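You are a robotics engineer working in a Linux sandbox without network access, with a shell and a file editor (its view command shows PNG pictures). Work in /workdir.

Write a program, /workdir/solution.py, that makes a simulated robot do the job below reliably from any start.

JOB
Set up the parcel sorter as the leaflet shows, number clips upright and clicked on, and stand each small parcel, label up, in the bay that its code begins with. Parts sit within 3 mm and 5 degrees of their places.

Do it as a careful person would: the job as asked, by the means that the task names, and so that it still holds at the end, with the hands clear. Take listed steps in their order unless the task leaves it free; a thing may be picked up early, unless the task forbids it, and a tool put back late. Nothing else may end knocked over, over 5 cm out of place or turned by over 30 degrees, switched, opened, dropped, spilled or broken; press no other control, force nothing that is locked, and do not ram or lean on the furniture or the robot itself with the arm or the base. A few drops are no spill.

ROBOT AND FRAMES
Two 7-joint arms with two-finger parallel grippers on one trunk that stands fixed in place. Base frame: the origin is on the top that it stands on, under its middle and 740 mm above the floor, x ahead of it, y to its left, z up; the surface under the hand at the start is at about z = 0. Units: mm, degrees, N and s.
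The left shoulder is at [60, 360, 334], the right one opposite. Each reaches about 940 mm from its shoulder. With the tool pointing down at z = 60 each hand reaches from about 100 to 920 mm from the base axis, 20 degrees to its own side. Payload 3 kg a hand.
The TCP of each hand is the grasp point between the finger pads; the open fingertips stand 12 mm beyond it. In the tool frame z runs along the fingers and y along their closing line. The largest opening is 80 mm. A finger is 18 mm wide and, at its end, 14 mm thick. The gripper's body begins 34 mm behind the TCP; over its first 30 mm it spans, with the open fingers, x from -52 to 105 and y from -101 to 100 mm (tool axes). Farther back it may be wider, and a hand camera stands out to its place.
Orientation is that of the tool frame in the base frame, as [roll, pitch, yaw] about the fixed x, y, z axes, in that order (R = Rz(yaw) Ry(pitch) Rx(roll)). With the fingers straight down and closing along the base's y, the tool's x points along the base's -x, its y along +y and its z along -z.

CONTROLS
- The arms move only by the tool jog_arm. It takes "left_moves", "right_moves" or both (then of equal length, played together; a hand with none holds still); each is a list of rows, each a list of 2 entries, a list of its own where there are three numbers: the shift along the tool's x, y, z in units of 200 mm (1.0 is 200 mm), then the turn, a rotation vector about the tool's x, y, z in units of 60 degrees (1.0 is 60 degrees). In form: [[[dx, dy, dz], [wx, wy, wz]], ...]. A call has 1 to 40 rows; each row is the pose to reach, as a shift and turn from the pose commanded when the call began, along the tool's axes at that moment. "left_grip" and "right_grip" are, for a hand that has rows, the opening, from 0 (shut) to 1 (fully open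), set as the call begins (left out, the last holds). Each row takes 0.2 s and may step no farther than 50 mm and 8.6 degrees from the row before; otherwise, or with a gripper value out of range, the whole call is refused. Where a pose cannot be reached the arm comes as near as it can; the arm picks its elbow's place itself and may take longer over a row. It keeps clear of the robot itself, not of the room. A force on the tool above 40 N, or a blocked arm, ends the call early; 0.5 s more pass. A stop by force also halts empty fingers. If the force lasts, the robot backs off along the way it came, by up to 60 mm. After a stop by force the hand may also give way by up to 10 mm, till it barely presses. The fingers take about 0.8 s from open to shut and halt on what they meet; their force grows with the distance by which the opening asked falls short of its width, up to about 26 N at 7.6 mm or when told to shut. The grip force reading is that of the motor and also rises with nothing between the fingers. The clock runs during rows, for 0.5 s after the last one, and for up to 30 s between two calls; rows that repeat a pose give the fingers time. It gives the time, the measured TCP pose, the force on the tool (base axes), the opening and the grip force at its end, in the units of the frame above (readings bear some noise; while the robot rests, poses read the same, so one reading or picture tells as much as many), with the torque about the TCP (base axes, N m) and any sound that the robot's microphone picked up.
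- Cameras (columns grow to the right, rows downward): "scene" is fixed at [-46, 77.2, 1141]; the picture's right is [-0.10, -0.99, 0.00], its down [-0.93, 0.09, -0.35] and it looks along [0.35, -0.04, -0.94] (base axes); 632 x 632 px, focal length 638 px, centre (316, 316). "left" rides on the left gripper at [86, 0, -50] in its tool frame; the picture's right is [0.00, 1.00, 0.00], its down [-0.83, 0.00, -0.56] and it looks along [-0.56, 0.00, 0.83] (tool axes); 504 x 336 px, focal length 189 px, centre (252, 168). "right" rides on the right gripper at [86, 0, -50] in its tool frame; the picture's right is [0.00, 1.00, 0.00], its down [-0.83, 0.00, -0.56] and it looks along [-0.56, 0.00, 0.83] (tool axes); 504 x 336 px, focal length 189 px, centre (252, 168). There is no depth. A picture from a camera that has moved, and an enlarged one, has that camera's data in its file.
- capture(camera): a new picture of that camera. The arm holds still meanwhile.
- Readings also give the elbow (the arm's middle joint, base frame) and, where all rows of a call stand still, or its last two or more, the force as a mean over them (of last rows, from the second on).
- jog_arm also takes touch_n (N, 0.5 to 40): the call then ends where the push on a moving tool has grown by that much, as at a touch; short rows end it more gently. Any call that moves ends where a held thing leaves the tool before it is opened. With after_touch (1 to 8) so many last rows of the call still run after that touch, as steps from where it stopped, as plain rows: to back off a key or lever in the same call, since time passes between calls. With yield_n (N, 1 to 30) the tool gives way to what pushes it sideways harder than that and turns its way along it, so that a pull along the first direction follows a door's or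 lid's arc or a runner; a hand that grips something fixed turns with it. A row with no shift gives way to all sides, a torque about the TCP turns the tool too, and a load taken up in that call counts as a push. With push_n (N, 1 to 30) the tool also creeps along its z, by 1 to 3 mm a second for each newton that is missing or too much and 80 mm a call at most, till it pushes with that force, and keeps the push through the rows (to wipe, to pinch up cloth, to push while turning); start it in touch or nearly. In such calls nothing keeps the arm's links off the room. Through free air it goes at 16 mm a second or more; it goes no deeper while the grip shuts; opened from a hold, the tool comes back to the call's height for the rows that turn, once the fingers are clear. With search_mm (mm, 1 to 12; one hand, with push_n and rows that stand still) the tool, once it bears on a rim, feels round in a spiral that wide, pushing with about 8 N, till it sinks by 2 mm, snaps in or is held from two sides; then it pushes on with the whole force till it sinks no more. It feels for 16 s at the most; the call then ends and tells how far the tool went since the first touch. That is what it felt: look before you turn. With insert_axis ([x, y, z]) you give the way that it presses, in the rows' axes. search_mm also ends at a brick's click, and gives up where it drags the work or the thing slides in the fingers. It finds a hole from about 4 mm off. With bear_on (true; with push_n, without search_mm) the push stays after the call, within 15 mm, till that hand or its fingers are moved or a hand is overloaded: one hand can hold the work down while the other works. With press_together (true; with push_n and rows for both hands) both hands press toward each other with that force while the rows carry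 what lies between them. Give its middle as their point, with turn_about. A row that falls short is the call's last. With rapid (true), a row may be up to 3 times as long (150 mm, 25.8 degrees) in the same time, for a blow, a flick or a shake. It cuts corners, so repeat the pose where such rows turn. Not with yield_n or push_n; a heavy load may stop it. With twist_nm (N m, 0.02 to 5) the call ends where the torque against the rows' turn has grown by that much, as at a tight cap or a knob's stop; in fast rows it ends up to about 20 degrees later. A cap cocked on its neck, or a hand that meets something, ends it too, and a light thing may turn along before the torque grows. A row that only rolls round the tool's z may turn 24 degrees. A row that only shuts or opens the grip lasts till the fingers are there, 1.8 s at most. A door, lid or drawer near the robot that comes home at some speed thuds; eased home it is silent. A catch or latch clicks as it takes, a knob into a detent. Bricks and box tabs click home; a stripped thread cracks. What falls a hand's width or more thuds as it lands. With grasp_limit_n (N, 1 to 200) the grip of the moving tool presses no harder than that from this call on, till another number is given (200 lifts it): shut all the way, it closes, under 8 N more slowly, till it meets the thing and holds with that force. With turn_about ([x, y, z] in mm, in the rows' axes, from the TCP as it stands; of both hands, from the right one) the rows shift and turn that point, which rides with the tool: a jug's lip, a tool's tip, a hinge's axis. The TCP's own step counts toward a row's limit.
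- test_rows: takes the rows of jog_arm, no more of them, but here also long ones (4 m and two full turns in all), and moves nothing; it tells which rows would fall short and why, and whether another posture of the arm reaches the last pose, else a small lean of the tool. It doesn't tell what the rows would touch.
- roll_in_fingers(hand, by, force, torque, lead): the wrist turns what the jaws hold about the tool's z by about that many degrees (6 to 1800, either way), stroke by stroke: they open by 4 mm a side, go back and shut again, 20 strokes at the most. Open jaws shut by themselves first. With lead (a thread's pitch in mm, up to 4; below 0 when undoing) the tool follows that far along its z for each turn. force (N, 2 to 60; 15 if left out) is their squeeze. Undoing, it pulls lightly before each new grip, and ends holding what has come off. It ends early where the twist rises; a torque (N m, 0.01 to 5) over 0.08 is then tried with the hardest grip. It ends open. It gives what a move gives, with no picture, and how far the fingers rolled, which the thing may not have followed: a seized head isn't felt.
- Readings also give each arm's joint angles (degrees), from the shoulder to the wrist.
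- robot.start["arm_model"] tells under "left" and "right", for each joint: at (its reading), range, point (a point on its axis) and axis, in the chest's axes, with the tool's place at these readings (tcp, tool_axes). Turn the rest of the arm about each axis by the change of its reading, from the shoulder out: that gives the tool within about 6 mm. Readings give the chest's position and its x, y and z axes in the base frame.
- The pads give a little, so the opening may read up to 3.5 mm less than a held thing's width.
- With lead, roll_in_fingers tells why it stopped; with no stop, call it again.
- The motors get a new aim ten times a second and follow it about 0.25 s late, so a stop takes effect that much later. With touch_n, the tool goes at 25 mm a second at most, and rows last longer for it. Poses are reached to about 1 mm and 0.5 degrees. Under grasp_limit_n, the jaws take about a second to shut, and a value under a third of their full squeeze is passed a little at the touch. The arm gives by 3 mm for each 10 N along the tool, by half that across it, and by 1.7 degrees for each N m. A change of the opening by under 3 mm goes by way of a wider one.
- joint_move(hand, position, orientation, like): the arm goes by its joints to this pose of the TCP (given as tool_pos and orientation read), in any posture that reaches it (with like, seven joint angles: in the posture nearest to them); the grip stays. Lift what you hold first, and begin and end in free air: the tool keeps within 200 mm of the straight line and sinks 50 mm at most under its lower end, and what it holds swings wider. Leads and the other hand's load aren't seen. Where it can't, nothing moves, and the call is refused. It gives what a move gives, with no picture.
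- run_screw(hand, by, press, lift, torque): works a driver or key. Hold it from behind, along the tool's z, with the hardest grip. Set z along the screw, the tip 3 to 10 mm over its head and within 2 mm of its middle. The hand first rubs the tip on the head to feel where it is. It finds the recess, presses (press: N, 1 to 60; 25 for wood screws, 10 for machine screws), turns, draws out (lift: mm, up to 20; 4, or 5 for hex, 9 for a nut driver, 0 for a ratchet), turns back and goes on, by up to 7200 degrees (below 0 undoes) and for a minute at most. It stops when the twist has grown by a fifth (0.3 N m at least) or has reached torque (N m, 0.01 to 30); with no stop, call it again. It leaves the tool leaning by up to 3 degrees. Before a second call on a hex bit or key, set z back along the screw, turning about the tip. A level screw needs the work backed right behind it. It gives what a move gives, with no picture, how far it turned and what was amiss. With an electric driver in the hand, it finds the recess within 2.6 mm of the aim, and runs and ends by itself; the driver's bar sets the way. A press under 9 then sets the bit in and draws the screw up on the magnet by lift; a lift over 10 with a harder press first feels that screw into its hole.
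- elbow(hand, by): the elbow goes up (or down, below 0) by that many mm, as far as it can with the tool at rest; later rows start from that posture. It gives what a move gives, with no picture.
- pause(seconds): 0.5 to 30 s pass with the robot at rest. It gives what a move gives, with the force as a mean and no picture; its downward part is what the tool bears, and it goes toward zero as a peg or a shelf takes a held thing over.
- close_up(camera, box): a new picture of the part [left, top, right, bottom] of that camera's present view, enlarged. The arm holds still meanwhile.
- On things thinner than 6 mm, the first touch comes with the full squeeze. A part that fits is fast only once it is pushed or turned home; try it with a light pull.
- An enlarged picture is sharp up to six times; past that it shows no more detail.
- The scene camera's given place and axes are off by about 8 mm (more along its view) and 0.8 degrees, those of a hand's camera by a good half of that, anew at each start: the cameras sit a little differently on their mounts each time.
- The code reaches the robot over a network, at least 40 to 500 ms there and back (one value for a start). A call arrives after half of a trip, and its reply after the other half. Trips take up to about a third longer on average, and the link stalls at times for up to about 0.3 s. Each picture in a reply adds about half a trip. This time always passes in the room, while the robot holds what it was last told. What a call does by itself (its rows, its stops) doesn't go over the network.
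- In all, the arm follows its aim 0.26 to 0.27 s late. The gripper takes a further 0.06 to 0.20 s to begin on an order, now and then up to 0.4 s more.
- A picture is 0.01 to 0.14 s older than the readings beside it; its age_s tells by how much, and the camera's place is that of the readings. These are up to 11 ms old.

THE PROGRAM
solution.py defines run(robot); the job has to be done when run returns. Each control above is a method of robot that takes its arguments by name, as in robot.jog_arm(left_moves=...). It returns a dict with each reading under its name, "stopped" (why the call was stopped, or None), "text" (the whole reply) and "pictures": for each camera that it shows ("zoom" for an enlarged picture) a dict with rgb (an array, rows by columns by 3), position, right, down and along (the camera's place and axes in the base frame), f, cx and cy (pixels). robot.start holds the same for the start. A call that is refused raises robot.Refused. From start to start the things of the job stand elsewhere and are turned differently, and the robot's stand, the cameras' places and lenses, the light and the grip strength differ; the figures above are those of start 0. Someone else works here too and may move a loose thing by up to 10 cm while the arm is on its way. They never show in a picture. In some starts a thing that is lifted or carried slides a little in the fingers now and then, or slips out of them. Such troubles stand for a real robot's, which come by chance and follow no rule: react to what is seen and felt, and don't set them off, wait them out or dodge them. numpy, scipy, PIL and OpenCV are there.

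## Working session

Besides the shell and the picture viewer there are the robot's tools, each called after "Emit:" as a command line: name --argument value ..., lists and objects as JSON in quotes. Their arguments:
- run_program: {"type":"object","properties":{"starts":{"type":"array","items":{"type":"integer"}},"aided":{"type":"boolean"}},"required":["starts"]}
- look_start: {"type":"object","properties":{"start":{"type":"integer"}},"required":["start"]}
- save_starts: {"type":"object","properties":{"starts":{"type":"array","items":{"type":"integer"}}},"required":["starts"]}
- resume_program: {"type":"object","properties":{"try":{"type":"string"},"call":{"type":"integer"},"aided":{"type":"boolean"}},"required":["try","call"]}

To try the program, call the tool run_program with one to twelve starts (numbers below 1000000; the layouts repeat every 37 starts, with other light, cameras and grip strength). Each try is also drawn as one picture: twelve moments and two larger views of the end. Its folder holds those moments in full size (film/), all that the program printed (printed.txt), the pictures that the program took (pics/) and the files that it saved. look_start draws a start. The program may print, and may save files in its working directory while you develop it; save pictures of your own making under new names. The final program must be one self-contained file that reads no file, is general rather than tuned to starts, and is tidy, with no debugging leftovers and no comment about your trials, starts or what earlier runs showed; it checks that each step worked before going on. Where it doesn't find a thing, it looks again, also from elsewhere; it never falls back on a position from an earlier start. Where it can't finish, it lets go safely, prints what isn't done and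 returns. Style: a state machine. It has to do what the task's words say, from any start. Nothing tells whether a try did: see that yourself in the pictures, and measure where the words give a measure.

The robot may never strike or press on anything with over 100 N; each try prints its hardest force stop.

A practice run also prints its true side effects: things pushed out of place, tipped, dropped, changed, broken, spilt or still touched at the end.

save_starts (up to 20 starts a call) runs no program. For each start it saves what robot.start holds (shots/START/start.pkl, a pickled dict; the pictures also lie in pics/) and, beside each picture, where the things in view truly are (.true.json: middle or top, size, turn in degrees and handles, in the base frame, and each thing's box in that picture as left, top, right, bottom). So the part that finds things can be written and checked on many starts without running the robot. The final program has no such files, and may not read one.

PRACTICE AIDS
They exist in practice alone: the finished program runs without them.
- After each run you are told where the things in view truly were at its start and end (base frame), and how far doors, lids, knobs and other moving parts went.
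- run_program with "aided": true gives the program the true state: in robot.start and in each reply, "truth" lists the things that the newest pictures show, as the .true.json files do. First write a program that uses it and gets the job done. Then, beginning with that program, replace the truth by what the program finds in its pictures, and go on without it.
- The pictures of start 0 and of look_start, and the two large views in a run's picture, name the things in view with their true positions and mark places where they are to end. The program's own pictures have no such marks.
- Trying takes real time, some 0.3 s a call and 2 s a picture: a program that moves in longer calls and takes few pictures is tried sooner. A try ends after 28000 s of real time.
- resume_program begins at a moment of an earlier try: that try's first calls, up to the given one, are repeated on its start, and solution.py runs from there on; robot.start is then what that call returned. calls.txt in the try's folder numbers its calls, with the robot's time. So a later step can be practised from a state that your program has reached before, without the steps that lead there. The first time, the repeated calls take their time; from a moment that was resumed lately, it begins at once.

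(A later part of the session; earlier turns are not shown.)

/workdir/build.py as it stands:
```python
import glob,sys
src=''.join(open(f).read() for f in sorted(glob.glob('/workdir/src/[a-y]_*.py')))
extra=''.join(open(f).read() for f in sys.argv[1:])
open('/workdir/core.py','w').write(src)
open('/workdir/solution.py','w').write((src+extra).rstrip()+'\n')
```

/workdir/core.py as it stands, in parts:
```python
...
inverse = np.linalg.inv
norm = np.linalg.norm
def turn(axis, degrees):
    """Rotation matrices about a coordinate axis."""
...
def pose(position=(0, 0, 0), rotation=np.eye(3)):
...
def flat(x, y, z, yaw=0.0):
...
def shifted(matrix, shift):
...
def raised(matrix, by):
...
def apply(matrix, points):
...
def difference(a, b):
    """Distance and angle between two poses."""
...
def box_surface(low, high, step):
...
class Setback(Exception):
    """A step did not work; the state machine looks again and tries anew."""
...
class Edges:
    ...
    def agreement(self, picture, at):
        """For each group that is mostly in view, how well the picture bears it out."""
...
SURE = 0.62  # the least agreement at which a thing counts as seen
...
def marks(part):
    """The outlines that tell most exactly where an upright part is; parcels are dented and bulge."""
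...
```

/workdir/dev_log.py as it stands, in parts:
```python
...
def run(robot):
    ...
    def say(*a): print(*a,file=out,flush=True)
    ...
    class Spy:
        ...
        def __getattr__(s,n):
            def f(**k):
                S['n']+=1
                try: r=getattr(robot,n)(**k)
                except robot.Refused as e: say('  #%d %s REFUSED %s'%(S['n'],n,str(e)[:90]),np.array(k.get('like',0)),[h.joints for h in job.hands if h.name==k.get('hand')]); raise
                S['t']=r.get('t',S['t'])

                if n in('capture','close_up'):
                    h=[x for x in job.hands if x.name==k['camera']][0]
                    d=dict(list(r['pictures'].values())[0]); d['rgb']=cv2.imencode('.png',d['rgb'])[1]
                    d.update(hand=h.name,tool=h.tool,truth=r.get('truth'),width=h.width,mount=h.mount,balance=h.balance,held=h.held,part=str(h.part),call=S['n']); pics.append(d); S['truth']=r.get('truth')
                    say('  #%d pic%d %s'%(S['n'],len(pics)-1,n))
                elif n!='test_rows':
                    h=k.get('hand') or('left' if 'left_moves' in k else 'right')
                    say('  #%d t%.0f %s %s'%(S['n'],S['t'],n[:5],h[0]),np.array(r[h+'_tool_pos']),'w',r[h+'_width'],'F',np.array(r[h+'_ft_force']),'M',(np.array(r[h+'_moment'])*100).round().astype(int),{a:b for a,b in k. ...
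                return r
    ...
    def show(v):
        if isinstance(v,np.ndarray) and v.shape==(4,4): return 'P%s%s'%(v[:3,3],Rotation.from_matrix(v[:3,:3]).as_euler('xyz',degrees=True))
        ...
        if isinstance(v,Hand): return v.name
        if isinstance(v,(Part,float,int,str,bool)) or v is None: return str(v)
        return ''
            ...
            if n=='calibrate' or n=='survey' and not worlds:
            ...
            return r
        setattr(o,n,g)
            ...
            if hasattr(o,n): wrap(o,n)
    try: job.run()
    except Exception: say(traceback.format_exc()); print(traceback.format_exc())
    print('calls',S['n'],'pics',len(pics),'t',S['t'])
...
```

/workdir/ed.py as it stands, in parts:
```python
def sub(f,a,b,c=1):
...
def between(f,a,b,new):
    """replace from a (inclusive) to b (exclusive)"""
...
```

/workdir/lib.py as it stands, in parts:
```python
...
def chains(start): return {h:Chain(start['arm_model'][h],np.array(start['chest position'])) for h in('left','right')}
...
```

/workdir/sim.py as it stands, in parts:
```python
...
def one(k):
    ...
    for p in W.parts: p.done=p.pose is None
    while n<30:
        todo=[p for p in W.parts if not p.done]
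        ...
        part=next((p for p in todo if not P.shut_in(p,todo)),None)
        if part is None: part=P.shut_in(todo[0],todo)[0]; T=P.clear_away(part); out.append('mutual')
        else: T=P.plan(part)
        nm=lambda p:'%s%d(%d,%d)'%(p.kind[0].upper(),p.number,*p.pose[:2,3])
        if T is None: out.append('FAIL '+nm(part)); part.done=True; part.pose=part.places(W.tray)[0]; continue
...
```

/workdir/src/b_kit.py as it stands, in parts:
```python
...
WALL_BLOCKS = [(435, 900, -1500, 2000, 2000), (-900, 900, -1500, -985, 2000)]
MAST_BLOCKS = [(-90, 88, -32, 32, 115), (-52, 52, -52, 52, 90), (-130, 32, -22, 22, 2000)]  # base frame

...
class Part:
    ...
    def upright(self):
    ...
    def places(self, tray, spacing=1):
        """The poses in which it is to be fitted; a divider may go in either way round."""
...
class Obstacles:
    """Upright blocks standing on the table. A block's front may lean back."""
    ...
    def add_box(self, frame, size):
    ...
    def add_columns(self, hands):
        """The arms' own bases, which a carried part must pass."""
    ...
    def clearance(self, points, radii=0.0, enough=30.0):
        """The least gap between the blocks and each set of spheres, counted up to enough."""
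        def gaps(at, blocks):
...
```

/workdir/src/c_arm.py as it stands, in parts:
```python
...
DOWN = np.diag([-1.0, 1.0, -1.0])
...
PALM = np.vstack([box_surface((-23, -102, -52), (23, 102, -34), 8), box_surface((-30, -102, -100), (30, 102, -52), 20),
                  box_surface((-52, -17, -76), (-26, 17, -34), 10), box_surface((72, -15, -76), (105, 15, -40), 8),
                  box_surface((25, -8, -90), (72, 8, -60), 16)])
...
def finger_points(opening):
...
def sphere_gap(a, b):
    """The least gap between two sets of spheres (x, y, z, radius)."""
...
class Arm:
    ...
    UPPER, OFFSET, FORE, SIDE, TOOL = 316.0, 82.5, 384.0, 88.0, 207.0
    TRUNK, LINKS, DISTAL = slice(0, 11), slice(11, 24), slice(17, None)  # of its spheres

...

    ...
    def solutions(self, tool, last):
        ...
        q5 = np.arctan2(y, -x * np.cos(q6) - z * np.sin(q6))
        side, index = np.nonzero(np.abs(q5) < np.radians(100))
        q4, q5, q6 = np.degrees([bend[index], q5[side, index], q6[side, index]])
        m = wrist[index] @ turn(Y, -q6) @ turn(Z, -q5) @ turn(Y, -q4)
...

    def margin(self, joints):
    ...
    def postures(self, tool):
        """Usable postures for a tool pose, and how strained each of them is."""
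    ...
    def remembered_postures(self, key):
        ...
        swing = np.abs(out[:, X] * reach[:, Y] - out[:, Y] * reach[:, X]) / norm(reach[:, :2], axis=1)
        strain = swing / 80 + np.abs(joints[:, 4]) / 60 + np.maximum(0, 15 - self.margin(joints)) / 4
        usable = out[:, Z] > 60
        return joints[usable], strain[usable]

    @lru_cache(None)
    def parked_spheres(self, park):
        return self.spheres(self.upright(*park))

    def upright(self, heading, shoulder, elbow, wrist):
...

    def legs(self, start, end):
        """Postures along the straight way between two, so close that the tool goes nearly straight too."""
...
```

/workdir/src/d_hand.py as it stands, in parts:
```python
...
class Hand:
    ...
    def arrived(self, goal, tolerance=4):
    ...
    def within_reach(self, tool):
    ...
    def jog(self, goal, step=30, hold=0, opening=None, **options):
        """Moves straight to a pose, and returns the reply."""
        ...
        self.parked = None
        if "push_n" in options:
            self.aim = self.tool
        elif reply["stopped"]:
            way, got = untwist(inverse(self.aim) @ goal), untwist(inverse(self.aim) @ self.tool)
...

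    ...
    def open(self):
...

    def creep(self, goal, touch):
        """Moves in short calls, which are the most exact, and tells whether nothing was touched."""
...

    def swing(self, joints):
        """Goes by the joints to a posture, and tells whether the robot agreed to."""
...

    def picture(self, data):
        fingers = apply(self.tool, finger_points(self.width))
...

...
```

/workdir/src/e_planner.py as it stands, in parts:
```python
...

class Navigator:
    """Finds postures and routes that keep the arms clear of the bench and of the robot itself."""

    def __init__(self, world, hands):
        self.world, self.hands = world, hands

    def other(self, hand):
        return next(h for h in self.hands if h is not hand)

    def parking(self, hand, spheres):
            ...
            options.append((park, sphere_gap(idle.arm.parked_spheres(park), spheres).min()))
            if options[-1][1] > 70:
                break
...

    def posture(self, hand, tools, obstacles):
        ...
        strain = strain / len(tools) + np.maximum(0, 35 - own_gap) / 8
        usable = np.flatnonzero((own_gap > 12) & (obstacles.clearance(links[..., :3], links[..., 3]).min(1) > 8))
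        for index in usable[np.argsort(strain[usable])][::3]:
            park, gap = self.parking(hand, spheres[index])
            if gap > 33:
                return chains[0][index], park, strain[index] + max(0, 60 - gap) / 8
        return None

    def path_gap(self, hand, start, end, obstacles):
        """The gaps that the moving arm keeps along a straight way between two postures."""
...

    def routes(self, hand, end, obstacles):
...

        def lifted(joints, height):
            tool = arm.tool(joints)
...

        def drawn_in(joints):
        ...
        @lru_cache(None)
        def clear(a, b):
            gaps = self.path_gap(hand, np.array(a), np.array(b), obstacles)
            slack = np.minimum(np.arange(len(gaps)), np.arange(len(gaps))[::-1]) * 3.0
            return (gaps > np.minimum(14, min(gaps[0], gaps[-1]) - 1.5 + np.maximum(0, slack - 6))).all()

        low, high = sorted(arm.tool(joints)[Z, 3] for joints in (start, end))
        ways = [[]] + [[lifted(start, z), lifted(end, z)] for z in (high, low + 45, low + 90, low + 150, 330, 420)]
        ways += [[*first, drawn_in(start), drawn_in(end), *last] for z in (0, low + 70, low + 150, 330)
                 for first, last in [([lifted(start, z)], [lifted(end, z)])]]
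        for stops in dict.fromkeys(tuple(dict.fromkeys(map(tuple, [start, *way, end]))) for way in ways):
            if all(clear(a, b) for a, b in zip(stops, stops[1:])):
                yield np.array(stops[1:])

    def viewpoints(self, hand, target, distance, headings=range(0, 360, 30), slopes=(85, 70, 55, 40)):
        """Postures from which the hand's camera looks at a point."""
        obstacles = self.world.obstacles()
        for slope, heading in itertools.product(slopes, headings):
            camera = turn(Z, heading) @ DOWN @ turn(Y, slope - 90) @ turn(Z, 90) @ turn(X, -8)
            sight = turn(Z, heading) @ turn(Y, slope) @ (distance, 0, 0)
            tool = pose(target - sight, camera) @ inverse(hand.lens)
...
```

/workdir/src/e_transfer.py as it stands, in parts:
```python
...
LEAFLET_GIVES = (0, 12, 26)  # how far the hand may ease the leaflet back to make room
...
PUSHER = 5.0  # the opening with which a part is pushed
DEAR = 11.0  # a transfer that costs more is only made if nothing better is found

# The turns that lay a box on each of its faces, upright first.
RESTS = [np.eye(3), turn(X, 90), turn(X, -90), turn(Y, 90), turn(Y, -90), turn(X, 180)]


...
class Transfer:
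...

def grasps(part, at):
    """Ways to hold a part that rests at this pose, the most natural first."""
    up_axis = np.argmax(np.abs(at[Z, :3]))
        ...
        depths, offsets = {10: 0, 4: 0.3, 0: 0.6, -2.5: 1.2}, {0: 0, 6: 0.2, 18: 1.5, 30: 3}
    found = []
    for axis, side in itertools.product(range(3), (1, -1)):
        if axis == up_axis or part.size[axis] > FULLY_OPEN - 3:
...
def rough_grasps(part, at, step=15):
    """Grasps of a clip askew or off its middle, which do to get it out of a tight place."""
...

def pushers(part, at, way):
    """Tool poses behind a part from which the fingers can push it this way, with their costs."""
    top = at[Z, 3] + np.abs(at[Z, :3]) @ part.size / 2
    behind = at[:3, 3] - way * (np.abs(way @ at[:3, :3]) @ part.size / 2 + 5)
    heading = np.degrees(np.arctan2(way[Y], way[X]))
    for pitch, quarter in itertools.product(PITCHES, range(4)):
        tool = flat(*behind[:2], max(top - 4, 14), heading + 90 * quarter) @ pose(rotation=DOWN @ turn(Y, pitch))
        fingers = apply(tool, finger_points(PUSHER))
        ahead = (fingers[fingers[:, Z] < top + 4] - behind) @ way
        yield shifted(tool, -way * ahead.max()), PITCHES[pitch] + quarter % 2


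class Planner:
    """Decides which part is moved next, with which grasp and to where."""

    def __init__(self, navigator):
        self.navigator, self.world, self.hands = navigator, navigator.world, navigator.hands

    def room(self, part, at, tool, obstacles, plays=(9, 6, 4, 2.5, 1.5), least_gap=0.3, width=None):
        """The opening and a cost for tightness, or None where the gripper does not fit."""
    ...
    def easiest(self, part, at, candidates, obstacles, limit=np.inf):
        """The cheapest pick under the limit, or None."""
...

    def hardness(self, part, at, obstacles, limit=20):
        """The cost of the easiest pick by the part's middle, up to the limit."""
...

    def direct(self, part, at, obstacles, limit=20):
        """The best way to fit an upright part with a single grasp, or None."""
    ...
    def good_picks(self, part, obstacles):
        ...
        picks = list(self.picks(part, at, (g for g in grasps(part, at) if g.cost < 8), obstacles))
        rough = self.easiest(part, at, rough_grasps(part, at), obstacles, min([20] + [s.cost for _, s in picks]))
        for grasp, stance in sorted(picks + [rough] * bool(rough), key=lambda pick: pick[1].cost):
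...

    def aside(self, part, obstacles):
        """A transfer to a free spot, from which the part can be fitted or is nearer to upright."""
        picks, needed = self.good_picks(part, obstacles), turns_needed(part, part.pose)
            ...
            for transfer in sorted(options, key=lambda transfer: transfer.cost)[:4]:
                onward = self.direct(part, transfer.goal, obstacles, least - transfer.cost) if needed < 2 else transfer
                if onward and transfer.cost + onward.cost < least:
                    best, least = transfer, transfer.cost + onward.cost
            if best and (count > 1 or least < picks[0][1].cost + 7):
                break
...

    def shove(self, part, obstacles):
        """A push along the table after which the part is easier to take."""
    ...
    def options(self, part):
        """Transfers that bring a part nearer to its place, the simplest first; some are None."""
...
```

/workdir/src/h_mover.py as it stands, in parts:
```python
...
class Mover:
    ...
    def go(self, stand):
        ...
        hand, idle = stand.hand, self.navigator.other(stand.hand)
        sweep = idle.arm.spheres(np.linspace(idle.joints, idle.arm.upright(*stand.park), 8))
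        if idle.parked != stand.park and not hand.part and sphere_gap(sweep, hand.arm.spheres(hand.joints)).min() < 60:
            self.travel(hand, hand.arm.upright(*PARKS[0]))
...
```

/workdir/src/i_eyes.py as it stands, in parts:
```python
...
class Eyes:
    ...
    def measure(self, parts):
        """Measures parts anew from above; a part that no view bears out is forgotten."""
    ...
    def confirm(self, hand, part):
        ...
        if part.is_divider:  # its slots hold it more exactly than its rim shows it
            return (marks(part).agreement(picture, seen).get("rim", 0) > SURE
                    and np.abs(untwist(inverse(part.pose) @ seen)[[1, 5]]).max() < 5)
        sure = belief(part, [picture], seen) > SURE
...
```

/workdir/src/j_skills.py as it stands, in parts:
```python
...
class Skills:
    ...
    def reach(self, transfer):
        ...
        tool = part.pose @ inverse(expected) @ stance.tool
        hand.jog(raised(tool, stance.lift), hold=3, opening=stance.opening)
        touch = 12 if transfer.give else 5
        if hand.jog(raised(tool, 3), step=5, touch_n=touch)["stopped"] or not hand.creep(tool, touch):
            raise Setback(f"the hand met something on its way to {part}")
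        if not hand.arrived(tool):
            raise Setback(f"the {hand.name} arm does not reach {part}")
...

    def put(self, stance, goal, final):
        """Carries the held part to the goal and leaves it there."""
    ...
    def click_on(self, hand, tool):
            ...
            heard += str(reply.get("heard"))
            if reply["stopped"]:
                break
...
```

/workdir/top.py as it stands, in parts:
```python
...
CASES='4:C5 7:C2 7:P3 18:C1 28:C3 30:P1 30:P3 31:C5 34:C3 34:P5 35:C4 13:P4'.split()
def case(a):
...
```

View /workdir/v/a.png

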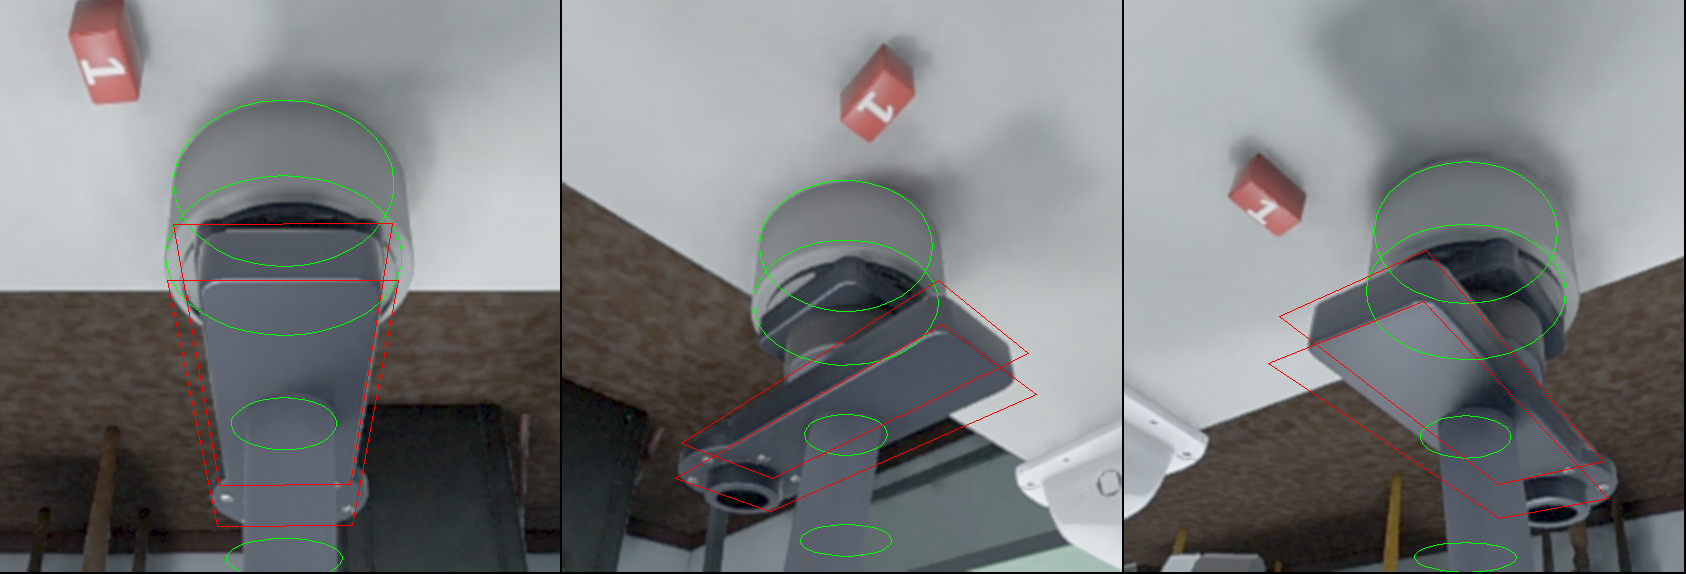

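```bash
cd /workdir && python - <<'E'
from ed import *
sub('b_kit.py',"MAST_BLOCKS = [(-90, 88, -32, 32, 115), (-52, 52, -52, 52, 90), (-130, 32, -22, 22, 2000)]  # base frame",
"""# The camera mast, in the base frame.
MAST_BLOCKS = [(-120, 76, -26, 26, 113), (-38, 38, -38, 38, 113), (-50, 50, -32, 32, 50), (-32, 32, -50, 50, 50),
               (-130, 24, -18, 18, 2000)]""")
# arms
sub('c_arm.py',"""        side, index = np.nonzero(np.abs(q5) < np.radians(100))
""","""        side, index = np.nonzero(np.isfinite(q5))
""")
sub('c_arm.py',"""        strain = swing / 80 + np.abs(joints[:, 4]) / 60 + np.maximum(0, 15 - self.margin(joints)) / 4
""","""        flip = np.interp(np.abs(joints[:, 4]), (0, 100, 160), (0, 1.7, 6))
        strain = swing / 80 + flip + np.maximum(0, 15 - self.margin(joints)) / 4
""")
sub('c_arm.py',"""    @lru_cache(None)
    def parked_spheres(self, park):
        return self.spheres(self.upright(*park))
""","""    def keep_out(self, joints):
        \"\"\"The spheres as the other arm has to treat them: with a margin round all but the fixed foot.\"\"\"
        spheres = self.spheres(joints)
        spheres[..., self.FOOT.stop:, 3] += 19
        return spheres

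    @lru_cache(None)
    def parked_spheres(self, park):
        return self.keep_out(self.upright(*park))
""")
sub('c_arm.py',"TRUNK, LINKS, DISTAL = slice(0, 11), slice(11, 24), slice(17, None)","FOOT, TRUNK, LINKS, DISTAL = slice(0, 5), slice(0, 11), slice(11, 24), slice(17, None)")
between('d_hand.py',"    def swing(self, joints):","    def picture(self, data):",'''    def swing(self, joints, halvings=3):
        """Goes by the joints to a posture, in shorter legs if need be, and tells whether the robot agreed to."""
        for leg in self.arm.legs(self.joints, joints):
            goal = self.arm.tool(leg)
            angles = Rotation.from_matrix(goal[:3, :3]).as_euler("xyz", degrees=True)
            try:
                reply = self.robot.joint_move(hand=self.name, position=goal[:3, 3].tolist(),
                                              orientation=angles.tolist(), like=leg.tolist())
            except self.robot.Refused:
                if halvings and all(self.swing(stop, halvings - 1) for stop in ((self.joints + leg) / 2, leg)):
                    continue
                return False
            self.readings.update(reply)
            self.aim, self.parked = self.tool if reply["stopped"] else goal, None
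            if not self.arrived(goal, 6):
                raise Setback(f"the {self.name} arm did not get where it was sent")
        return True

''')
sub('d_hand.py','''        if "push_n" in options:
            self.aim = self.tool
        elif reply["stopped"]:''','''        if reply["stopped"]:''')
# navigator
sub('e_planner.py',"if options[-1][1] > 70:","if options[-1][1] > 50:")
sub('e_planner.py',"""        usable = np.flatnonzero((own_gap > 12) & (obstacles.clearance(links[..., :3], links[..., 3]).min(1) > 8))
""","""        usable = np.flatnonzero((own_gap > 12) & (link_gap(links, obstacles).min(1) > 8))
""")
sub('e_planner.py',"""            if gap > 33:
                return chains[0][index], park, strain[index] + max(0, 60 - gap) / 8""","""            if gap > 14:
                return chains[0][index], park, strain[index] + max(0, 41 - gap) / 8""")
sub('e_planner.py','''class Navigator:''','''def link_gap(links, obstacles):
    """The least gap that an arm's spheres keep from the bench and the things on it."""
    return np.minimum(obstacles.clearance(links[..., :3], links[..., 3]), (links[..., Z] - links[..., 3]).min(-1))


def winding_way(start, end, limits, clear):
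    """A way found by growing branches at random from both ends until two can be joined, or None."""
    random = np.random.default_rng(0)
    trees = [[start]], [[end]]  # each branch lists the postures from its root on

    def nearest(tree, joints):
        return tree[norm(np.array([branch[-1] for branch in tree]) - joints, axis=1).argmin()]

    for attempt in range(3000):
        side = attempt % 2
        aim = np.clip(start + (end - start) * random.random() + random.normal(0, 35, len(start)), *limits.T)
        branch = nearest(trees[side], aim)
        tip = branch[-1] + (aim - branch[-1]) * min(1, random.uniform(5, 40) / norm(aim - branch[-1]))
        if clear(branch[-1], tip):
            trees[side].append(branch + [tip])
            other = nearest(trees[1 - side], tip)
            if clear(tip, other[-1]):
                way = (branch + [tip] + other[::-1])[::1 - 2 * side]
                for k, stop in enumerate(way[:-2]):
                    del way[k + 1:next((m for m in range(len(way) - 1, k + 1, -1) if clear(way[k], way[m])), 0)]
                return way
    return None


class Navigator:''')
between('e_planner.py',"    def path_gap(self","        def lifted(",'''    def gaps(self, hand, joints, obstacles):
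        """The least gap that an arm and its load keep in each of these postures."""
        arm, idle, load = hand.arm, self.other(hand), hand.load
        spheres = arm.spheres(joints)
        points = apply(arm.tool(joints), np.vstack([PALM[::3], finger_points(hand.width)[::2], load]))
        return np.min([obstacles.clearance(points), points[..., Z].min(-1), link_gap(spheres[:, arm.LINKS], obstacles),
                       sphere_gap(spheres[:, arm.TRUNK], spheres[:, arm.DISTAL]),
                       sphere_gap(spheres, idle.arm.keep_out(idle.joints)) + 6,
                       self.columns.clearance(points[:, -len(load) - 1:])], 0)

    def routes(self, hand, end, obstacles):
        """Clear ways to a posture, each as the postures to pass; the lowest and shortest come first."""
        arm, start = hand.arm, hand.joints
        ends = np.array([start, end])
        end_gaps = self.gaps(hand, ends, obstacles)

''')
between('e_planner.py',"        @lru_cache(None)\n        def clear(a, b):","    def viewpoints(",'''        def clear(a, b):
            """A way has to keep a good gap, but for the stretches near an end that is itself tighter."""
            count = int(max(np.abs(b - a).max() / 5, norm(arm.tool(b) - arm.tool(a)) / 18)) + 3
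            joints = np.linspace(a, b, count)
            slack = np.maximum(0, np.abs(joints[:, None] - ends).max(-1) - 12) / 3
            return (self.gaps(hand, joints, obstacles) > np.minimum(14, (end_gaps - 1.5 + slack).min(1))).all()

        low, high = sorted(arm.tool(ends)[:, Z, 3])
        ways = [[]] + [[lifted(start, z), lifted(end, z)] for z in (high, low + 45, low + 90, low + 150, 330, 420)]
        ways += [[lifted(start, z), drawn_in(start), drawn_in(end), lifted(end, z)] for z in (0, low + 70, low + 150, 330)]
        for way in dict.fromkeys(tuple(dict.fromkeys(map(tuple, [start, *way, end]))) for way in ways):
            stops = np.array(way)
            if all(map(clear, stops, stops[1:])):
                yield stops[1:]
        way = end_gaps.min() > -10 and winding_way(start, end, arm.limits + (6, -6), clear)
        if way:
            yield way[1:]

''')
sub('e_planner.py',"""        self.world, self.hands = world, hands
""","""        self.world, self.hands = world, hands
        self.columns = Obstacles().add_columns(hands)
""")
sub('h_mover.py',"sweep = idle.arm.spheres(","sweep = idle.arm.keep_out(")
sub('h_mover.py',".min() < 60:",".min() < 40:")
sub('i_eyes.py','''            return (marks(part).agreement(picture, seen).get("rim", 0) > SURE
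''','''            return (marks(part).agreement(picture, seen).get("rim", 0) > 0.35
''')
sub('j_skills.py','''        touch = 12 if transfer.give else 5
        if hand.jog(raised(tool, 3), step=5, touch_n=touch)["stopped"] or not hand.creep(tool, touch):
            raise Setback(f"the hand met something on its way to {part}")
''','''        for height in (3, 0):
            while hand.jog(raised(tool, height), step=5, touch_n=12 if transfer.give else 5)["stopped"]:
                nudges -= 1
                if nudges < 0 or norm(hand.force) > 6:
                    raise Setback(f"the hand met something on its way to {part}")
''')
sub('j_skills.py','''        hand.jog(raised(tool, stance.lift), hold=3, opening=stance.opening)
''','''        hand.jog(raised(tool, stance.lift), hold=3, opening=stance.opening)
        nudges = 3 if transfer.give else 0  # the leaflet slides back in jerks
''')
between('d_hand.py',"    def creep(self","    def swing(","")

# planner
between('e_transfer.py',"def pushers(part, at, way):","class Planner:",'''def pushers(part, at, way):
    """Tool poses behind a part from which the fingers can push it this way, with their costs, cheapest first."""
    top = at[Z, 3] + np.abs(at[Z, :3]) @ part.size / 2
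    behind = at[:3, 3] * (1, 1, 0) - way * (np.abs(way @ at[:3, :3]) @ part.size / 2 + 5)
    path, found = flat(*behind, np.degrees(np.arctan2(way[Y], way[X]))), []
    for tilt, towards, spin in itertools.product((0, 15, 30, 45, 60), range(0, 360, 30), range(0, 360, 30)):
        rotation = turn(Z, towards) @ turn(Y, tilt) @ turn(Z, spin - towards) @ DOWN
        fingers = finger_points(PUSHER) @ rotation.T
        height = max(max(top - 16, 2) - fingers[:, Z].min(), 5.5 - (PALM @ rotation[Z]).min())
        if (tilt or not towards) and height + fingers[:, Z].min() < top - 7:
            fingers = fingers[height + fingers[:, Z] < top + 2]
            ahead = fingers[:, X].max()
            front = fingers[fingers[:, X] > ahead - 2.5, Y]
            tool = path @ pose((-ahead, -(front.min() + front.max()) / 2, height), rotation)
            found.append((tool, tilt / 12 + 2 * max(0, 1 - np.ptp(front) / 24)))
    return sorted(found, key=lambda pusher: pusher[1])


''')
sub('e_transfer.py','''def grasps(part, at):
    """Ways to hold a part that rests at this pose, the most natural first."""''','''def grasps(part, at, few=False):
    """Ways to hold a part that rests at this pose, the most natural first; few leaves out the in-between ones."""''')
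sub('e_transfer.py','''    found = []
    for axis, side in itertools.product(range(3), (1, -1)):''','''    if few:
        depths, offsets = ({key: costs[key] for key in (min(costs), max(costs))} for costs in (depths, offsets))
    found = []
    for axis, side in itertools.product(range(3), (1, -1)):''')
between('e_transfer.py',"    def hardness(self","    def put(self",'''    def hardness(self, part, at, obstacles, limit=HOPELESS):
        """About the cost of the easiest pick, up to the limit."""
        pick = self.easiest(part, at, grasps(part, at, few=True) + rough_grasps(part, at, 30), obstacles, limit)
        return pick[1].cost if pick else limit

    def tightness(self, part, obstacles):
        """The cost of the easiest way to fit the part in its place."""
        place, least = part.places(self.world.tray)[0], HOPELESS
        for grasp, hand in itertools.product(grasps(part, place, few=True), self.hands):
            stance = grasp.cost + 0.5 < least and self.put(hand, part, place, grasp, obstacles)
            if stance:
                least = min(least, grasp.cost + stance.cost)
        return least

    def crowding(self, at):
        """A cost for lying near the arms' bases, the mast or the bench's front edge."""
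        room = [norm(at[:2, 3] - hand.arm.shoulder[:2]) - 300 for hand in self.hands]
        return -np.minimum(0, room + [norm(at[:2, 3]) - 180, at[X, 3] - 130]).sum() / 20

''')
between('e_transfer.py',"    def shove(self",None,'''    def pusher(self, part, way, distance, obstacles, limit):
        """The stance for a push, if there is one that costs less than the limit."""
        at, best = part.pose, None
        shifts = way * np.array([[0], [0.5], [1]]) * (distance + 5)
        for tool, cost in pushers(part, at, way):
            if cost + 1 > limit:
                break
            rooms = (self.room(part, shifted(at, s), shifted(tool, s), obstacles, (PUSHER / 2,), width=0) for s in shifts)
            rooms, end = list(itertools.takewhile(bool, rooms)), shifted(tool, shifts[-1])
            for hand in self.hands if len(rooms) == len(shifts) else ():
                stance = hand.within_reach(end) and self.stance(hand, part, at, tool, max(rooms), obstacles, [raised(end, 40), end])
                if stance and stance.cost + cost < limit:
                    stance.cost += cost
                    best, limit = stance, stance.cost
        return best

    def shove(self, part, obstacles, limit=np.inf):
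        """A push along the table after which the part is easier to take; its cost includes that of taking it."""
        at, ends = part.pose, []
        fixed = self.world.obstacles([part]).add_columns(self.hands)
        skin = apply(at, box_surface(-part.size / 2, part.size / 2, 10))
        least_gap = min(4, fixed.clearance(skin) - 0.5)
        face = at[:3, np.argmin(np.abs(at[Z, :3]))] * (1, 1, 0)
        for angle in range(0, 360, 30):
            way, askew = turn(Z, angle) @ face / norm(face), angle % 90 > 0
            for distance in (35, 70, 110)[:3 - askew]:
                goal = shifted(at, way * distance)
                if fixed.clearance(skin + way * distance) < least_gap or goal[X, 3] < min(at[X, 3] - 10, 90):
                    break
                cost = self.hardness(part, goal, obstacles) + self.crowding(goal) - self.crowding(at) + 2 * askew
                ends.append((cost + distance / 100, way, distance, goal))
        best = None
        for cost, way, distance, goal in sorted(ends, key=lambda end: end[0]):
            stance = self.pusher(part, way, distance, obstacles, min(2 * (limit - cost), HOPELESS))
            if stance:
                limit = cost + stance.cost / 2
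                best = Transfer(part, None, stance, goal, replace(stance, tool=shifted(stance.tool, way * (distance + 5))), limit)
        return best

    def carry(self, part):
        """The best transfer that takes a part to its place, or to a spot from which it can get there."""
        world, found = self.world, []
        by_leaflet = norm(apply(inverse(world.leaflet), part.pose[:3, 3]) / (110, 330, np.inf), np.inf) < 1
        for give, straight in itertools.product(LEAFLET_GIVES[:1 + 2 * by_leaflet], (True, False)):
            obstacles = world.obstacles([part], give)
            if straight:
                transfer = part.upright and self.direct(part, part.pose, obstacles)
            else:
                transfer = not part.is_divider and self.aside(part, obstacles)
            if transfer:
                found.append(replace(transfer, give=give, cost=transfer.cost + give / 8))
                if found[-1].cost < DEAR:
                    break
        return min(found, key=lambda transfer: transfer.cost, default=None)

    def clear_away(self, part):
        obstacles = self.world.obstacles([part])
        return self.aside(part, obstacles, onwards=False) or self.shove(part, obstacles)

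    def make_room(self, part, site, measure, needed):
        """A transfer of a loose part that is in the way at a site, if that is worth it or needed."""
        loose = [other for other in self.world.parts
                 if not (other is part or other.done or other.is_divider or other.pose is None)]
        near = sorted((other for other in loose if difference(other.pose, site)[0] < NEAR),
                      key=lambda other: difference(other.pose, site)[0])
        now = near and measure(self.world.obstacles([part]))
        for group in [[other] for other in near] + [near[:count] for count in range(2, len(near) + 1)]:
            gain = now - measure(self.world.obstacles([part, *group]))
            transfer = gain > 3 and self.clear_away(group[-1])
            if transfer and (needed or transfer.pick.cost / 2 + 2 < gain):
                return transfer
        return None

    def plan(self, part):
        """The next transfer on behalf of a part, or None."""
        place = part.places(self.world.tray)[0]
        helper = self.make_room(part, place, lambda obstacles: self.tightness(part, obstacles), False)
        transfer = helper or self.carry(part)
        if helper or (transfer and transfer.pick.cost < AWKWARD):
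            return transfer
        helper = self.make_room(part, part.pose, lambda obstacles: self.hardness(part, part.pose, obstacles), not transfer)
        if not helper and not part.is_divider:
            helper = self.shove(part, self.world.obstacles([part]), transfer.pick.cost - 6 if transfer else np.inf)
        return helper or transfer

    def shut_in(self, part, others):
        """The other parts that are much harder to take once this one is in its place."""
        place, found = part.places(self.world.tray)[0], []
        for other in others if not part.is_divider else ():
            if other is not part and other.pose is not None and difference(other.pose, place)[0] < NEAR:
                obstacles = self.world.obstacles([part, other])
                before = self.hardness(other, other.pose, obstacles)
                if self.hardness(other, other.pose, obstacles.add_box(place, part.size)) > max(before + 2, 6):
                    found.append(other)
        return found

''')
sub('e_transfer.py','''DEAR = 11.0  # a transfer that costs more is only made if nothing better is found
''','''DEAR = 11.0  # a transfer that costs more is only made if nothing better is found
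AWKWARD = 10.0  # for a pick that costs more, it may be better to make room or to push the part first
HOPELESS = 20.0  # the cost that stands for no way at all
NEAR = 220.0  # parts that are closer together can be in the way of taking each other
''')
sub('e_transfer.py','''    def aside(self, part, obstacles):
        """A transfer to a free spot, from which the part can be fitted or is nearer to upright."""''','''    def aside(self, part, obstacles, onwards=True):
        """A transfer to a free spot; onwards, to one from which the part can be fitted or is nearer to upright."""''')
sub('e_transfer.py','''                onward = self.direct(part, transfer.goal, obstacles, least - transfer.cost) if needed < 2 else transfer
                if onward and transfer.cost + onward.cost < least:
                    best, least = transfer, transfer.cost + onward.cost
''','''                onward = self.direct(part, transfer.goal, obstacles, least - transfer.cost) if needed < 2 else None
                cost = transfer.cost + (onward.cost if onward else np.inf if onwards and needed < 2 else 12)
                if cost < least:
                    best, least = transfer, cost
''')
sub('e_transfer.py',"def direct(self, part, at, obstacles, limit=20):","def direct(self, part, at, obstacles, limit=HOPELESS):")
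sub('e_transfer.py',"min([20] + [s.cost","min([HOPELESS] + [s.cost")
s=open('sim.py').read()
s=s.replace("""        if part is None: part=P.shut_in(todo[0],todo)[0]; T=P.clear_away(part); out.append('mutual')
        else: T=P.plan(part)
""","""        part=part or todo[0]; shut=P.shut_in(part,[p for p in W.parts if not p.done]); T=shut and P.clear_away(shut[0])
        if T: out.append('shut')
        else: T=P.plan(part)
""").replace("while n<30","while n<40")
open('sim.py','w').write(s)
E
python build.py dev_log.py && cat > t.py <<'E'
from top import *
def one(a):
    job,part=case(a); W=job.world; P=job.planner; t=time.time(); out=[]
    for n in range(7):
        T=P.plan(part)
        if not T: out.append('FAIL'); break
        out.append('%s %s>(%d,%d) %s%.0f+%.0f q5 %d'%(T.part,'push' if T.grasp is None else '' if T.grasp.exact else '~',*T.goal[:2,3],T.pick.hand.name[0],T.pick.cost,T.put.cost,T.pick.joints[4])); T.part.pose=T.goal
        if T.final: break
    return '%s %.0fs '%(a,time.time()-t)+'; '.join(out)
with mp.Pool(2) as pool:
    for r in pool.imap(one,sys.argv[1:] or CASES): print(r,flush=True)
E
timeout 570 python t.py
```

```text
4:C5 3s clip 5 ~>(160,-80) r7+3 q5 -33; clip 5 >(233,83) l1+3 q5 -2
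7:C2 2s clip 2 >(387,83) r6+1 q5 -3
7:P3 43s parcel 3 push>(285,-216) l8+8 q5 5; parcel 3 >(346,-50) l0+2 q5 2
18:C1 0s clip 1 >(388,-111) r8+1 q5 48
28:C3 12s parcel 5 >(160,140) r3+1 q5 14; clip 3 >(388,-222) l1+1 q5 -28
30:P1 46s parcel 1 push>(114,-228) r14+14 q5 -152; parcel 1 >(520,400) l8+0 q5 2; parcel 1 >(296,160) l2+2 q5 -18
30:P3 1s parcel 3 >(296,-50) l8+0 q5 23
31:C5 14s clip 5 ~>(460,140) r9+3 q5 12; clip 5 >(233,-17) l0+1 q5 2
34:C3 2s parcel 3 >(520,-340) r4+0 q5 0; clip 3 >(388,78) l1+2 q5 -1
34:P5 50s parcel 5 >(440,-180) r14+0 q5 128; parcel 5 >(274,155) r1+4 q5 -2
35:C4 39s clip 4 >(580,-140) r11+1 q5 154; clip 4 >(233,-312) l2+3 q5 0
13:P4 7s parcel 4 >(276,-39) l7+4 q5 -39
```

```bash
cd /workdir && python - <<'E'
s=open('dev_log.py').read()
s=s.replace("np.array(r[h+'_joint angles']).round().astype(int) if n=='joint_move' else '')","np.array(r[h+'_joint angles']).round().astype(int) if n=='joint_move' or r['stopped'] else '',*(('UNLIKE',np.round(k['like'])) if 'like' in k and np.abs(np.subtract(k['like'],r[h+'_joint angles'])).max()>10 else ()))")
s=s.replace("np.array(k.get('like',0)),[h.joints for h in job.hands if h.name==k.get('hand')]","k.get('hand'),np.round(k.get('like',0)),[h.joints.round() for h in job.hands]")
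s=s.replace("if isinstance(v,(Part,float,int,str,bool))","if isinstance(v,(Part,float,int,str,bool,np.bool_))")
s=s.replace("    try: job.run()\n","""    ww=winding_way
    def logged(*a):
        t=time.process_time(); r=ww(*a); say('WINDING',r and len(r),a[0].round(),a[1].round(),'cpu%.1f'%(time.process_time()-t)); return r
    globals()['winding_way']=logged
    try: job.run()
""")
open('dev_log.py','w').write(s)
E
python build.py dev_log.py; cat > verdict.py <<'E'
"""reads the pasted 'truly at the end' is not available in files; summarises traces instead"""
import sys,glob,re
for d in sorted(glob.glob('/workdir/runs/%s*'%sys.argv[1])):
    T=open(d+'/trace.txt').read()
    print(d.split('/')[-1],'L%d'%(int(d.split('start')[-1])%37),'refused',T.count('REFUSED'),'unlike',T.count('UNLIKE'),'winding',re.findall(r'WINDING (\S+).*cpu(\S+)',T),'cpu',sum(map(float,re.findall(r'^plan.*cpu([\d.]+)',T,re.M))))
E
```

```text
(no output)
```

Emit:
run_program --starts '[129,141,142,146]' --aided true

```text
start 129: the program ran to its end; ended at 2116 s after 1226 calls; force stops 6, the hardest at 40 N; side effects: none; picture: runs/024_start129/film.png
truly, at the start (base frame, mm): short divider middle [296.0, 102.0, 22.0], turned 0.0 degrees; short divider middle [296.0, 64.0, 22.0], turned 0.0 degrees; short divider middle [296.0, 26.0, 22.0], turned 0.0 degrees; short divider middle [296.0, -12.0, 22.0], turned 0.0 degrees; long divider middle [466.0, -245.0, 22.0], turned -90.0 degrees; small parcel middle [426.0, -753.0, 31.0], turned 88.0 degrees; small parcel middle [566.0, -643.0, 36.0], turned 16.0 degrees; small parcel middle [521.0, -537.0, 28.0], turned 169.0 degrees; small parcel middle [196.0, -471.0, 34.0], turned -34.0 degrees; small parcel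 middle [404.0, -529.0, 29.0], turned 157.0 degrees; small parcel middle [208.0, -598.0, 38.0], turned -102.0 degrees; number clip middle [77.0, 62.0, 10.0], turned -175.0 degrees; number clip middle [445.0, 115.0, 10.0], turned 141.0 degrees; number clip middle [453.0, 182.0, 10.0], turned -69.0 degrees; number clip middle [428.0, -157.0, 10.0], turned 174.0 degrees; number clip middle [430.0, -196.0, 10.0], turned 28.0 degrees
truly, at the end (base frame, mm): short divider middle [311.0, -403.0, 24.0], turned 0.0 degrees; short divider middle [311.0, -298.0, 24.0], turned 180.0 degrees; short divider middle [311.0, -193.0, 24.0], turned 0.0 degrees; short divider middle [312.0, -88.0, 24.0], turned 0.0 degrees; long divider middle [311.0, -245.0, 24.0], turned -90.0 degrees; small parcel middle [347.0, -141.0, 37.0], turned -90.0 degrees; small parcel middle [348.0, -246.0, 42.0], turned -90.0 degrees; small parcel middle [347.0, -351.0, 34.0], turned -90.0 degrees; small parcel middle [276.0, -141.0, 40.0], turned -90.0 degrees; small parcel middle [275.0, -245.0, 35.0], turned -90.0 degrees; small parcel middle [276.0, -351.0, 44.0], turned -90.0 degrees; number clip middle [388.0, -112.0, 52.0], turned -90.0 degrees; number clip middle [388.0, -217.0, 52.0], turned -90.0 degrees; number clip middle [388.0, -322.0, 52.0], turned -90.0 degrees; number clip middle [234.0, -112.0, 52.0], turned -90.0 degrees; number clip middle [234.0, -217.0, 52.0], turned -90.0 degrees
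Setback: short divider 1 slipped out of the fingers.
Setback: short divider 1 is not to be seen.
Setback: short divider 1 is not to be seen.
Setback: short divider 2 slipped out of the fingers.
Setback: there is no clear way for the left arm.
Setback: there is no clear way for the left arm.
Setback: there is no clear way for the left arm.
Setback: the right arm did not get where it was sent.
Setback: clip 6 is not to be seen.
Setback: parcel 1 slipped out of the fingers.
Setback: parcel 3 does not sit as it should.
Setback: there is no clear way for the left arm.
Setback: the right arm did not get where it was sent.
Not done: short divider 1.
Not done: clip 6.
calls 1226 pics 235 t 2115.7

start 141: the program ran to its end; ended at 1892 s after 1094 calls; force stops 2, the hardest at 73 N; side effects: none; picture: runs/024_start141/film.png
truly, at the start (base frame, mm): short divider middle [246.0, 402.0, 22.0], turned 0.0 degrees; short divider middle [246.0, 364.0, 22.0], turned 0.0 degrees; short divider middle [246.0, 326.0, 22.0], turned 0.0 degrees; short divider middle [246.0, 288.0, 22.0], turned 0.0 degrees; long divider middle [416.0, 55.0, 22.0], turned -90.0 degrees; small parcel middle [5.0, -234.0, 31.0], turned -177.0 degrees; small parcel middle [431.0, -227.0, 36.0], turned 130.0 degrees; small parcel middle [32.0, -133.0, 28.0], turned -3.0 degrees; small parcel middle [433.0, -367.0, 34.0], turned 63.0 degrees; small parcel middle [317.0, -194.0, 29.0], turned 19.0 degrees; small parcel middle [232.0, -380.0, 38.0], turned -67.0 degrees; number clip middle [622.0, 380.0, 10.0], turned 40.0 degrees; number clip middle [135.0, 170.0, 10.0], turned 102.0 degrees; number clip middle [381.0, 283.0, 10.0], turned -173.0 degrees; number clip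 middle [437.0, 328.0, 10.0], turned 22.0 degrees; number clip middle [392.0, 384.0, 10.0], turned 92.0 degrees
truly, at the end (base frame, mm): short divider middle [261.0, -102.0, 24.0], turned 180.0 degrees; short divider middle [261.0, 3.0, 24.0], turned 0.0 degrees; short divider middle [261.0, 108.0, 24.0], turned 180.0 degrees; short divider middle [261.0, 213.0, 24.0], turned 180.0 degrees; long divider middle [261.0, 56.0, 24.0], turned -90.0 degrees; small parcel middle [97.0, -231.0, 31.0], turned -176.0 degrees; small parcel middle [298.0, 56.0, 42.0], turned -90.0 degrees; small parcel middle [297.0, -49.0, 34.0], turned -90.0 degrees; small parcel middle [226.0, 161.0, 40.0], turned -90.0 degrees; small parcel middle [225.0, 54.0, 35.0], turned -90.0 degrees; small parcel middle [226.0, -50.0, 44.0], turned -90.0 degrees; number clip middle [338.0, 188.0, 52.0], turned -90.0 degrees; number clip middle [338.0, 83.0, 52.0], turned -90.0 degrees; number clip middle [338.0, -22.0, 52.0], turned -90.0 degrees; number clip middle [184.0, 188.0, 52.0], turned -90.0 degrees; number clip middle [184.0, 83.0, 52.0], turned -90.0 degrees
Setback: clip 4 does not go into its place.
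Setback: parcel 1 is not where it was.
Setback: there is no clear way for the left arm.
Setback: there is no clear way for the left arm.
Setback: there is no clear way for the left arm.
Setback: there is no clear way for the left arm.
Setback: there is no clear way for the left arm.
Setback: the left arm does not reach parcel 1.
Setback: there is no clear way for the right arm.
Not done: parcel 1.
calls 1094 pics 171 t 1892.3

start 142: the program ran to its end; ended at 2088 s after 1080 calls; force stops 0; side effects: none; picture: runs/024_start142/film.png
truly, at the start (base frame, mm): short divider middle [296.0, 302.0, 22.0], turned 0.0 degrees; short divider middle [296.0, 264.0, 22.0], turned 0.0 degrees; short divider middle [296.0, 226.0, 22.0], turned 0.0 degrees; short divider middle [296.0, 188.0, 22.0], turned 0.0 degrees; long divider middle [466.0, -45.0, 22.0], turned -90.0 degrees; small parcel middle [410.0, -386.0, 31.0], turned 93.0 degrees; small parcel middle [271.0, -443.0, 36.0], turned 46.0 degrees; small parcel middle [310.0, -557.0, 28.0], turned 20.0 degrees; small parcel middle [577.0, -398.0, 34.0], turned -6.0 degrees; small parcel middle [127.0, -179.0, 29.0], turned 120.0 degrees; small parcel middle [304.0, -330.0, 38.0], turned 154.0 degrees; number clip middle [552.0, 188.0, 10.0], turned 59.0 degrees; number clip middle [137.0, 129.0, 10.0], turned -157.0 degrees; number clip middle [465.0, 286.0, 10.0], turned 84.0 degrees; number clip middle [172.0, -92.0, 10.0], turned 130.0 degrees; number clip middle [131.0, 262.0, 10.0], turned 36.0 degrees
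truly, at the end (base frame, mm): short divider middle [311.0, -202.0, 24.0], turned 0.0 degrees; short divider middle [311.0, -97.0, 24.0], turned 0.0 degrees; short divider middle [311.0, 8.0, 24.0], turned 180.0 degrees; short divider middle [311.0, 113.0, 24.0], turned 180.0 degrees; long divider middle [311.0, -44.0, 24.0], turned -90.0 degrees; small parcel middle [347.0, 59.0, 37.0], turned -90.0 degrees; small parcel middle [348.0, -45.0, 42.0], turned -90.0 degrees; small parcel middle [346.0, -149.0, 34.0], turned -90.0 degrees; small parcel middle [276.0, 60.0, 40.0], turned -90.0 degrees; small parcel middle [274.0, -45.0, 35.0], turned -90.0 degrees; small parcel middle [275.0, -151.0, 44.0], turned -90.0 degrees; number clip middle [388.0, 88.0, 52.0], turned -90.0 degrees; number clip middle [388.0, -17.0, 52.0], turned -90.0 degrees; number clip middle [388.0, -122.0, 52.0], turned -90.0 degrees; number clip middle [234.0, 88.0, 52.0], turned -90.0 degrees; number clip middle [131.0, 262.0, 10.0], turned 36.0 degrees
Setback: there is no clear way for the left arm.
Setback: there is no clear way for the left arm.
Setback: there is no clear way for the right arm.
Setback: there is no clear way for the right arm.
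Setback: there is no clear way for the right arm.
Setback: there is no clear way for the right arm.
Setback: the right arm does not reach clip 5.
Setback: the right arm does not reach clip 5.
Setback: there is no clear way for the right arm.
Setback: the right arm does not reach clip 5.
Not done: clip 5.
calls 1080 pics 140 t 2087.4

start 146: the program ran to its end; ended at 2365 s after 1596 calls; force stops 0; side effects: none; picture: runs/024_start146/film.png
truly, at the start (base frame, mm): short divider middle [296.0, -98.0, 22.0], turned 0.0 degrees; short divider middle [296.0, -136.0, 22.0], turned 0.0 degrees; short divider middle [296.0, -174.0, 22.0], turned 0.0 degrees; short divider middle [296.0, -212.0, 22.0], turned 0.0 degrees; long divider middle [466.0, -445.0, 22.0], turned -90.0 degrees; small parcel middle [301.0, -939.0, 31.0], turned 72.0 degrees; small parcel middle [436.0, -885.0, 36.0], turned 55.0 degrees; small parcel middle [45.0, -611.0, 28.0], turned 33.0 degrees; small parcel middle [410.0, -710.0, 34.0], turned -139.0 degrees; small parcel middle [547.0, -798.0, 29.0], turned 63.0 degrees; small parcel middle [189.0, -833.0, 38.0], turned -152.0 degrees; number clip middle [448.0, -203.0, 10.0], turned -127.0 degrees; number clip middle [435.0, -147.0, 10.0], turned 45.0 degrees; number clip middle [528.0, 6.0, 10.0], turned -40.0 degrees; number clip middle [167.0, -504.0, 10.0], turned -175.0 degrees; number clip middle [493.0, -58.0, 10.0], turned -169.0 degrees
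truly, at the end (base frame, mm): short divider middle [311.0, -602.0, 24.0], turned -180.0 degrees; short divider middle [311.0, -497.0, 24.0], turned 0.0 degrees; short divider middle [311.0, -392.0, 24.0], turned 0.0 degrees; short divider middle [311.0, -287.0, 24.0], turned 0.0 degrees; long divider middle [311.0, -445.0, 24.0], turned 90.0 degrees; small parcel middle [347.0, -341.0, 37.0], turned -90.0 degrees; small parcel middle [348.0, -445.0, 42.0], turned -90.0 degrees; small parcel middle [347.0, -550.0, 34.0], turned -90.0 degrees; small parcel middle [275.0, -339.0, 40.0], turned -90.0 degrees; small parcel middle [274.0, -445.0, 35.0], turned -90.0 degrees; small parcel middle [276.0, -551.0, 44.0], turned -90.0 degrees; number clip middle [388.0, -312.0, 52.0], turned -90.0 degrees; number clip middle [388.0, -417.0, 52.0], turned -90.0 degrees; number clip middle [388.0, -522.0, 52.0], turned -90.0 degrees; number clip middle [463.0, -163.0, 10.0], turned -178.0 degrees; number clip middle [234.0, -417.0, 52.0], turned -90.0 degrees
Setback: there is no clear way for the right arm.
Setback: there is no clear way for the left arm.
Setback: there is no clear way for the left arm.
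Setback: there is no clear way for the right arm.
Setback: there is no clear way for the right arm.
Setback: there is no clear way for the right arm.
Setback: there is no clear way for the left arm.
Setback: there is no clear way for the left arm.
Setback: there is no clear way for the left arm.
Setback: there is no clear way for the right arm.
Setback: there is no clear way for the right arm.
Setback: there is no clear way for the left arm.
Setback: parcel 2 does not sit as it should.
Not done: clip 4.
calls 1596 pics 191 t 2364.5
```

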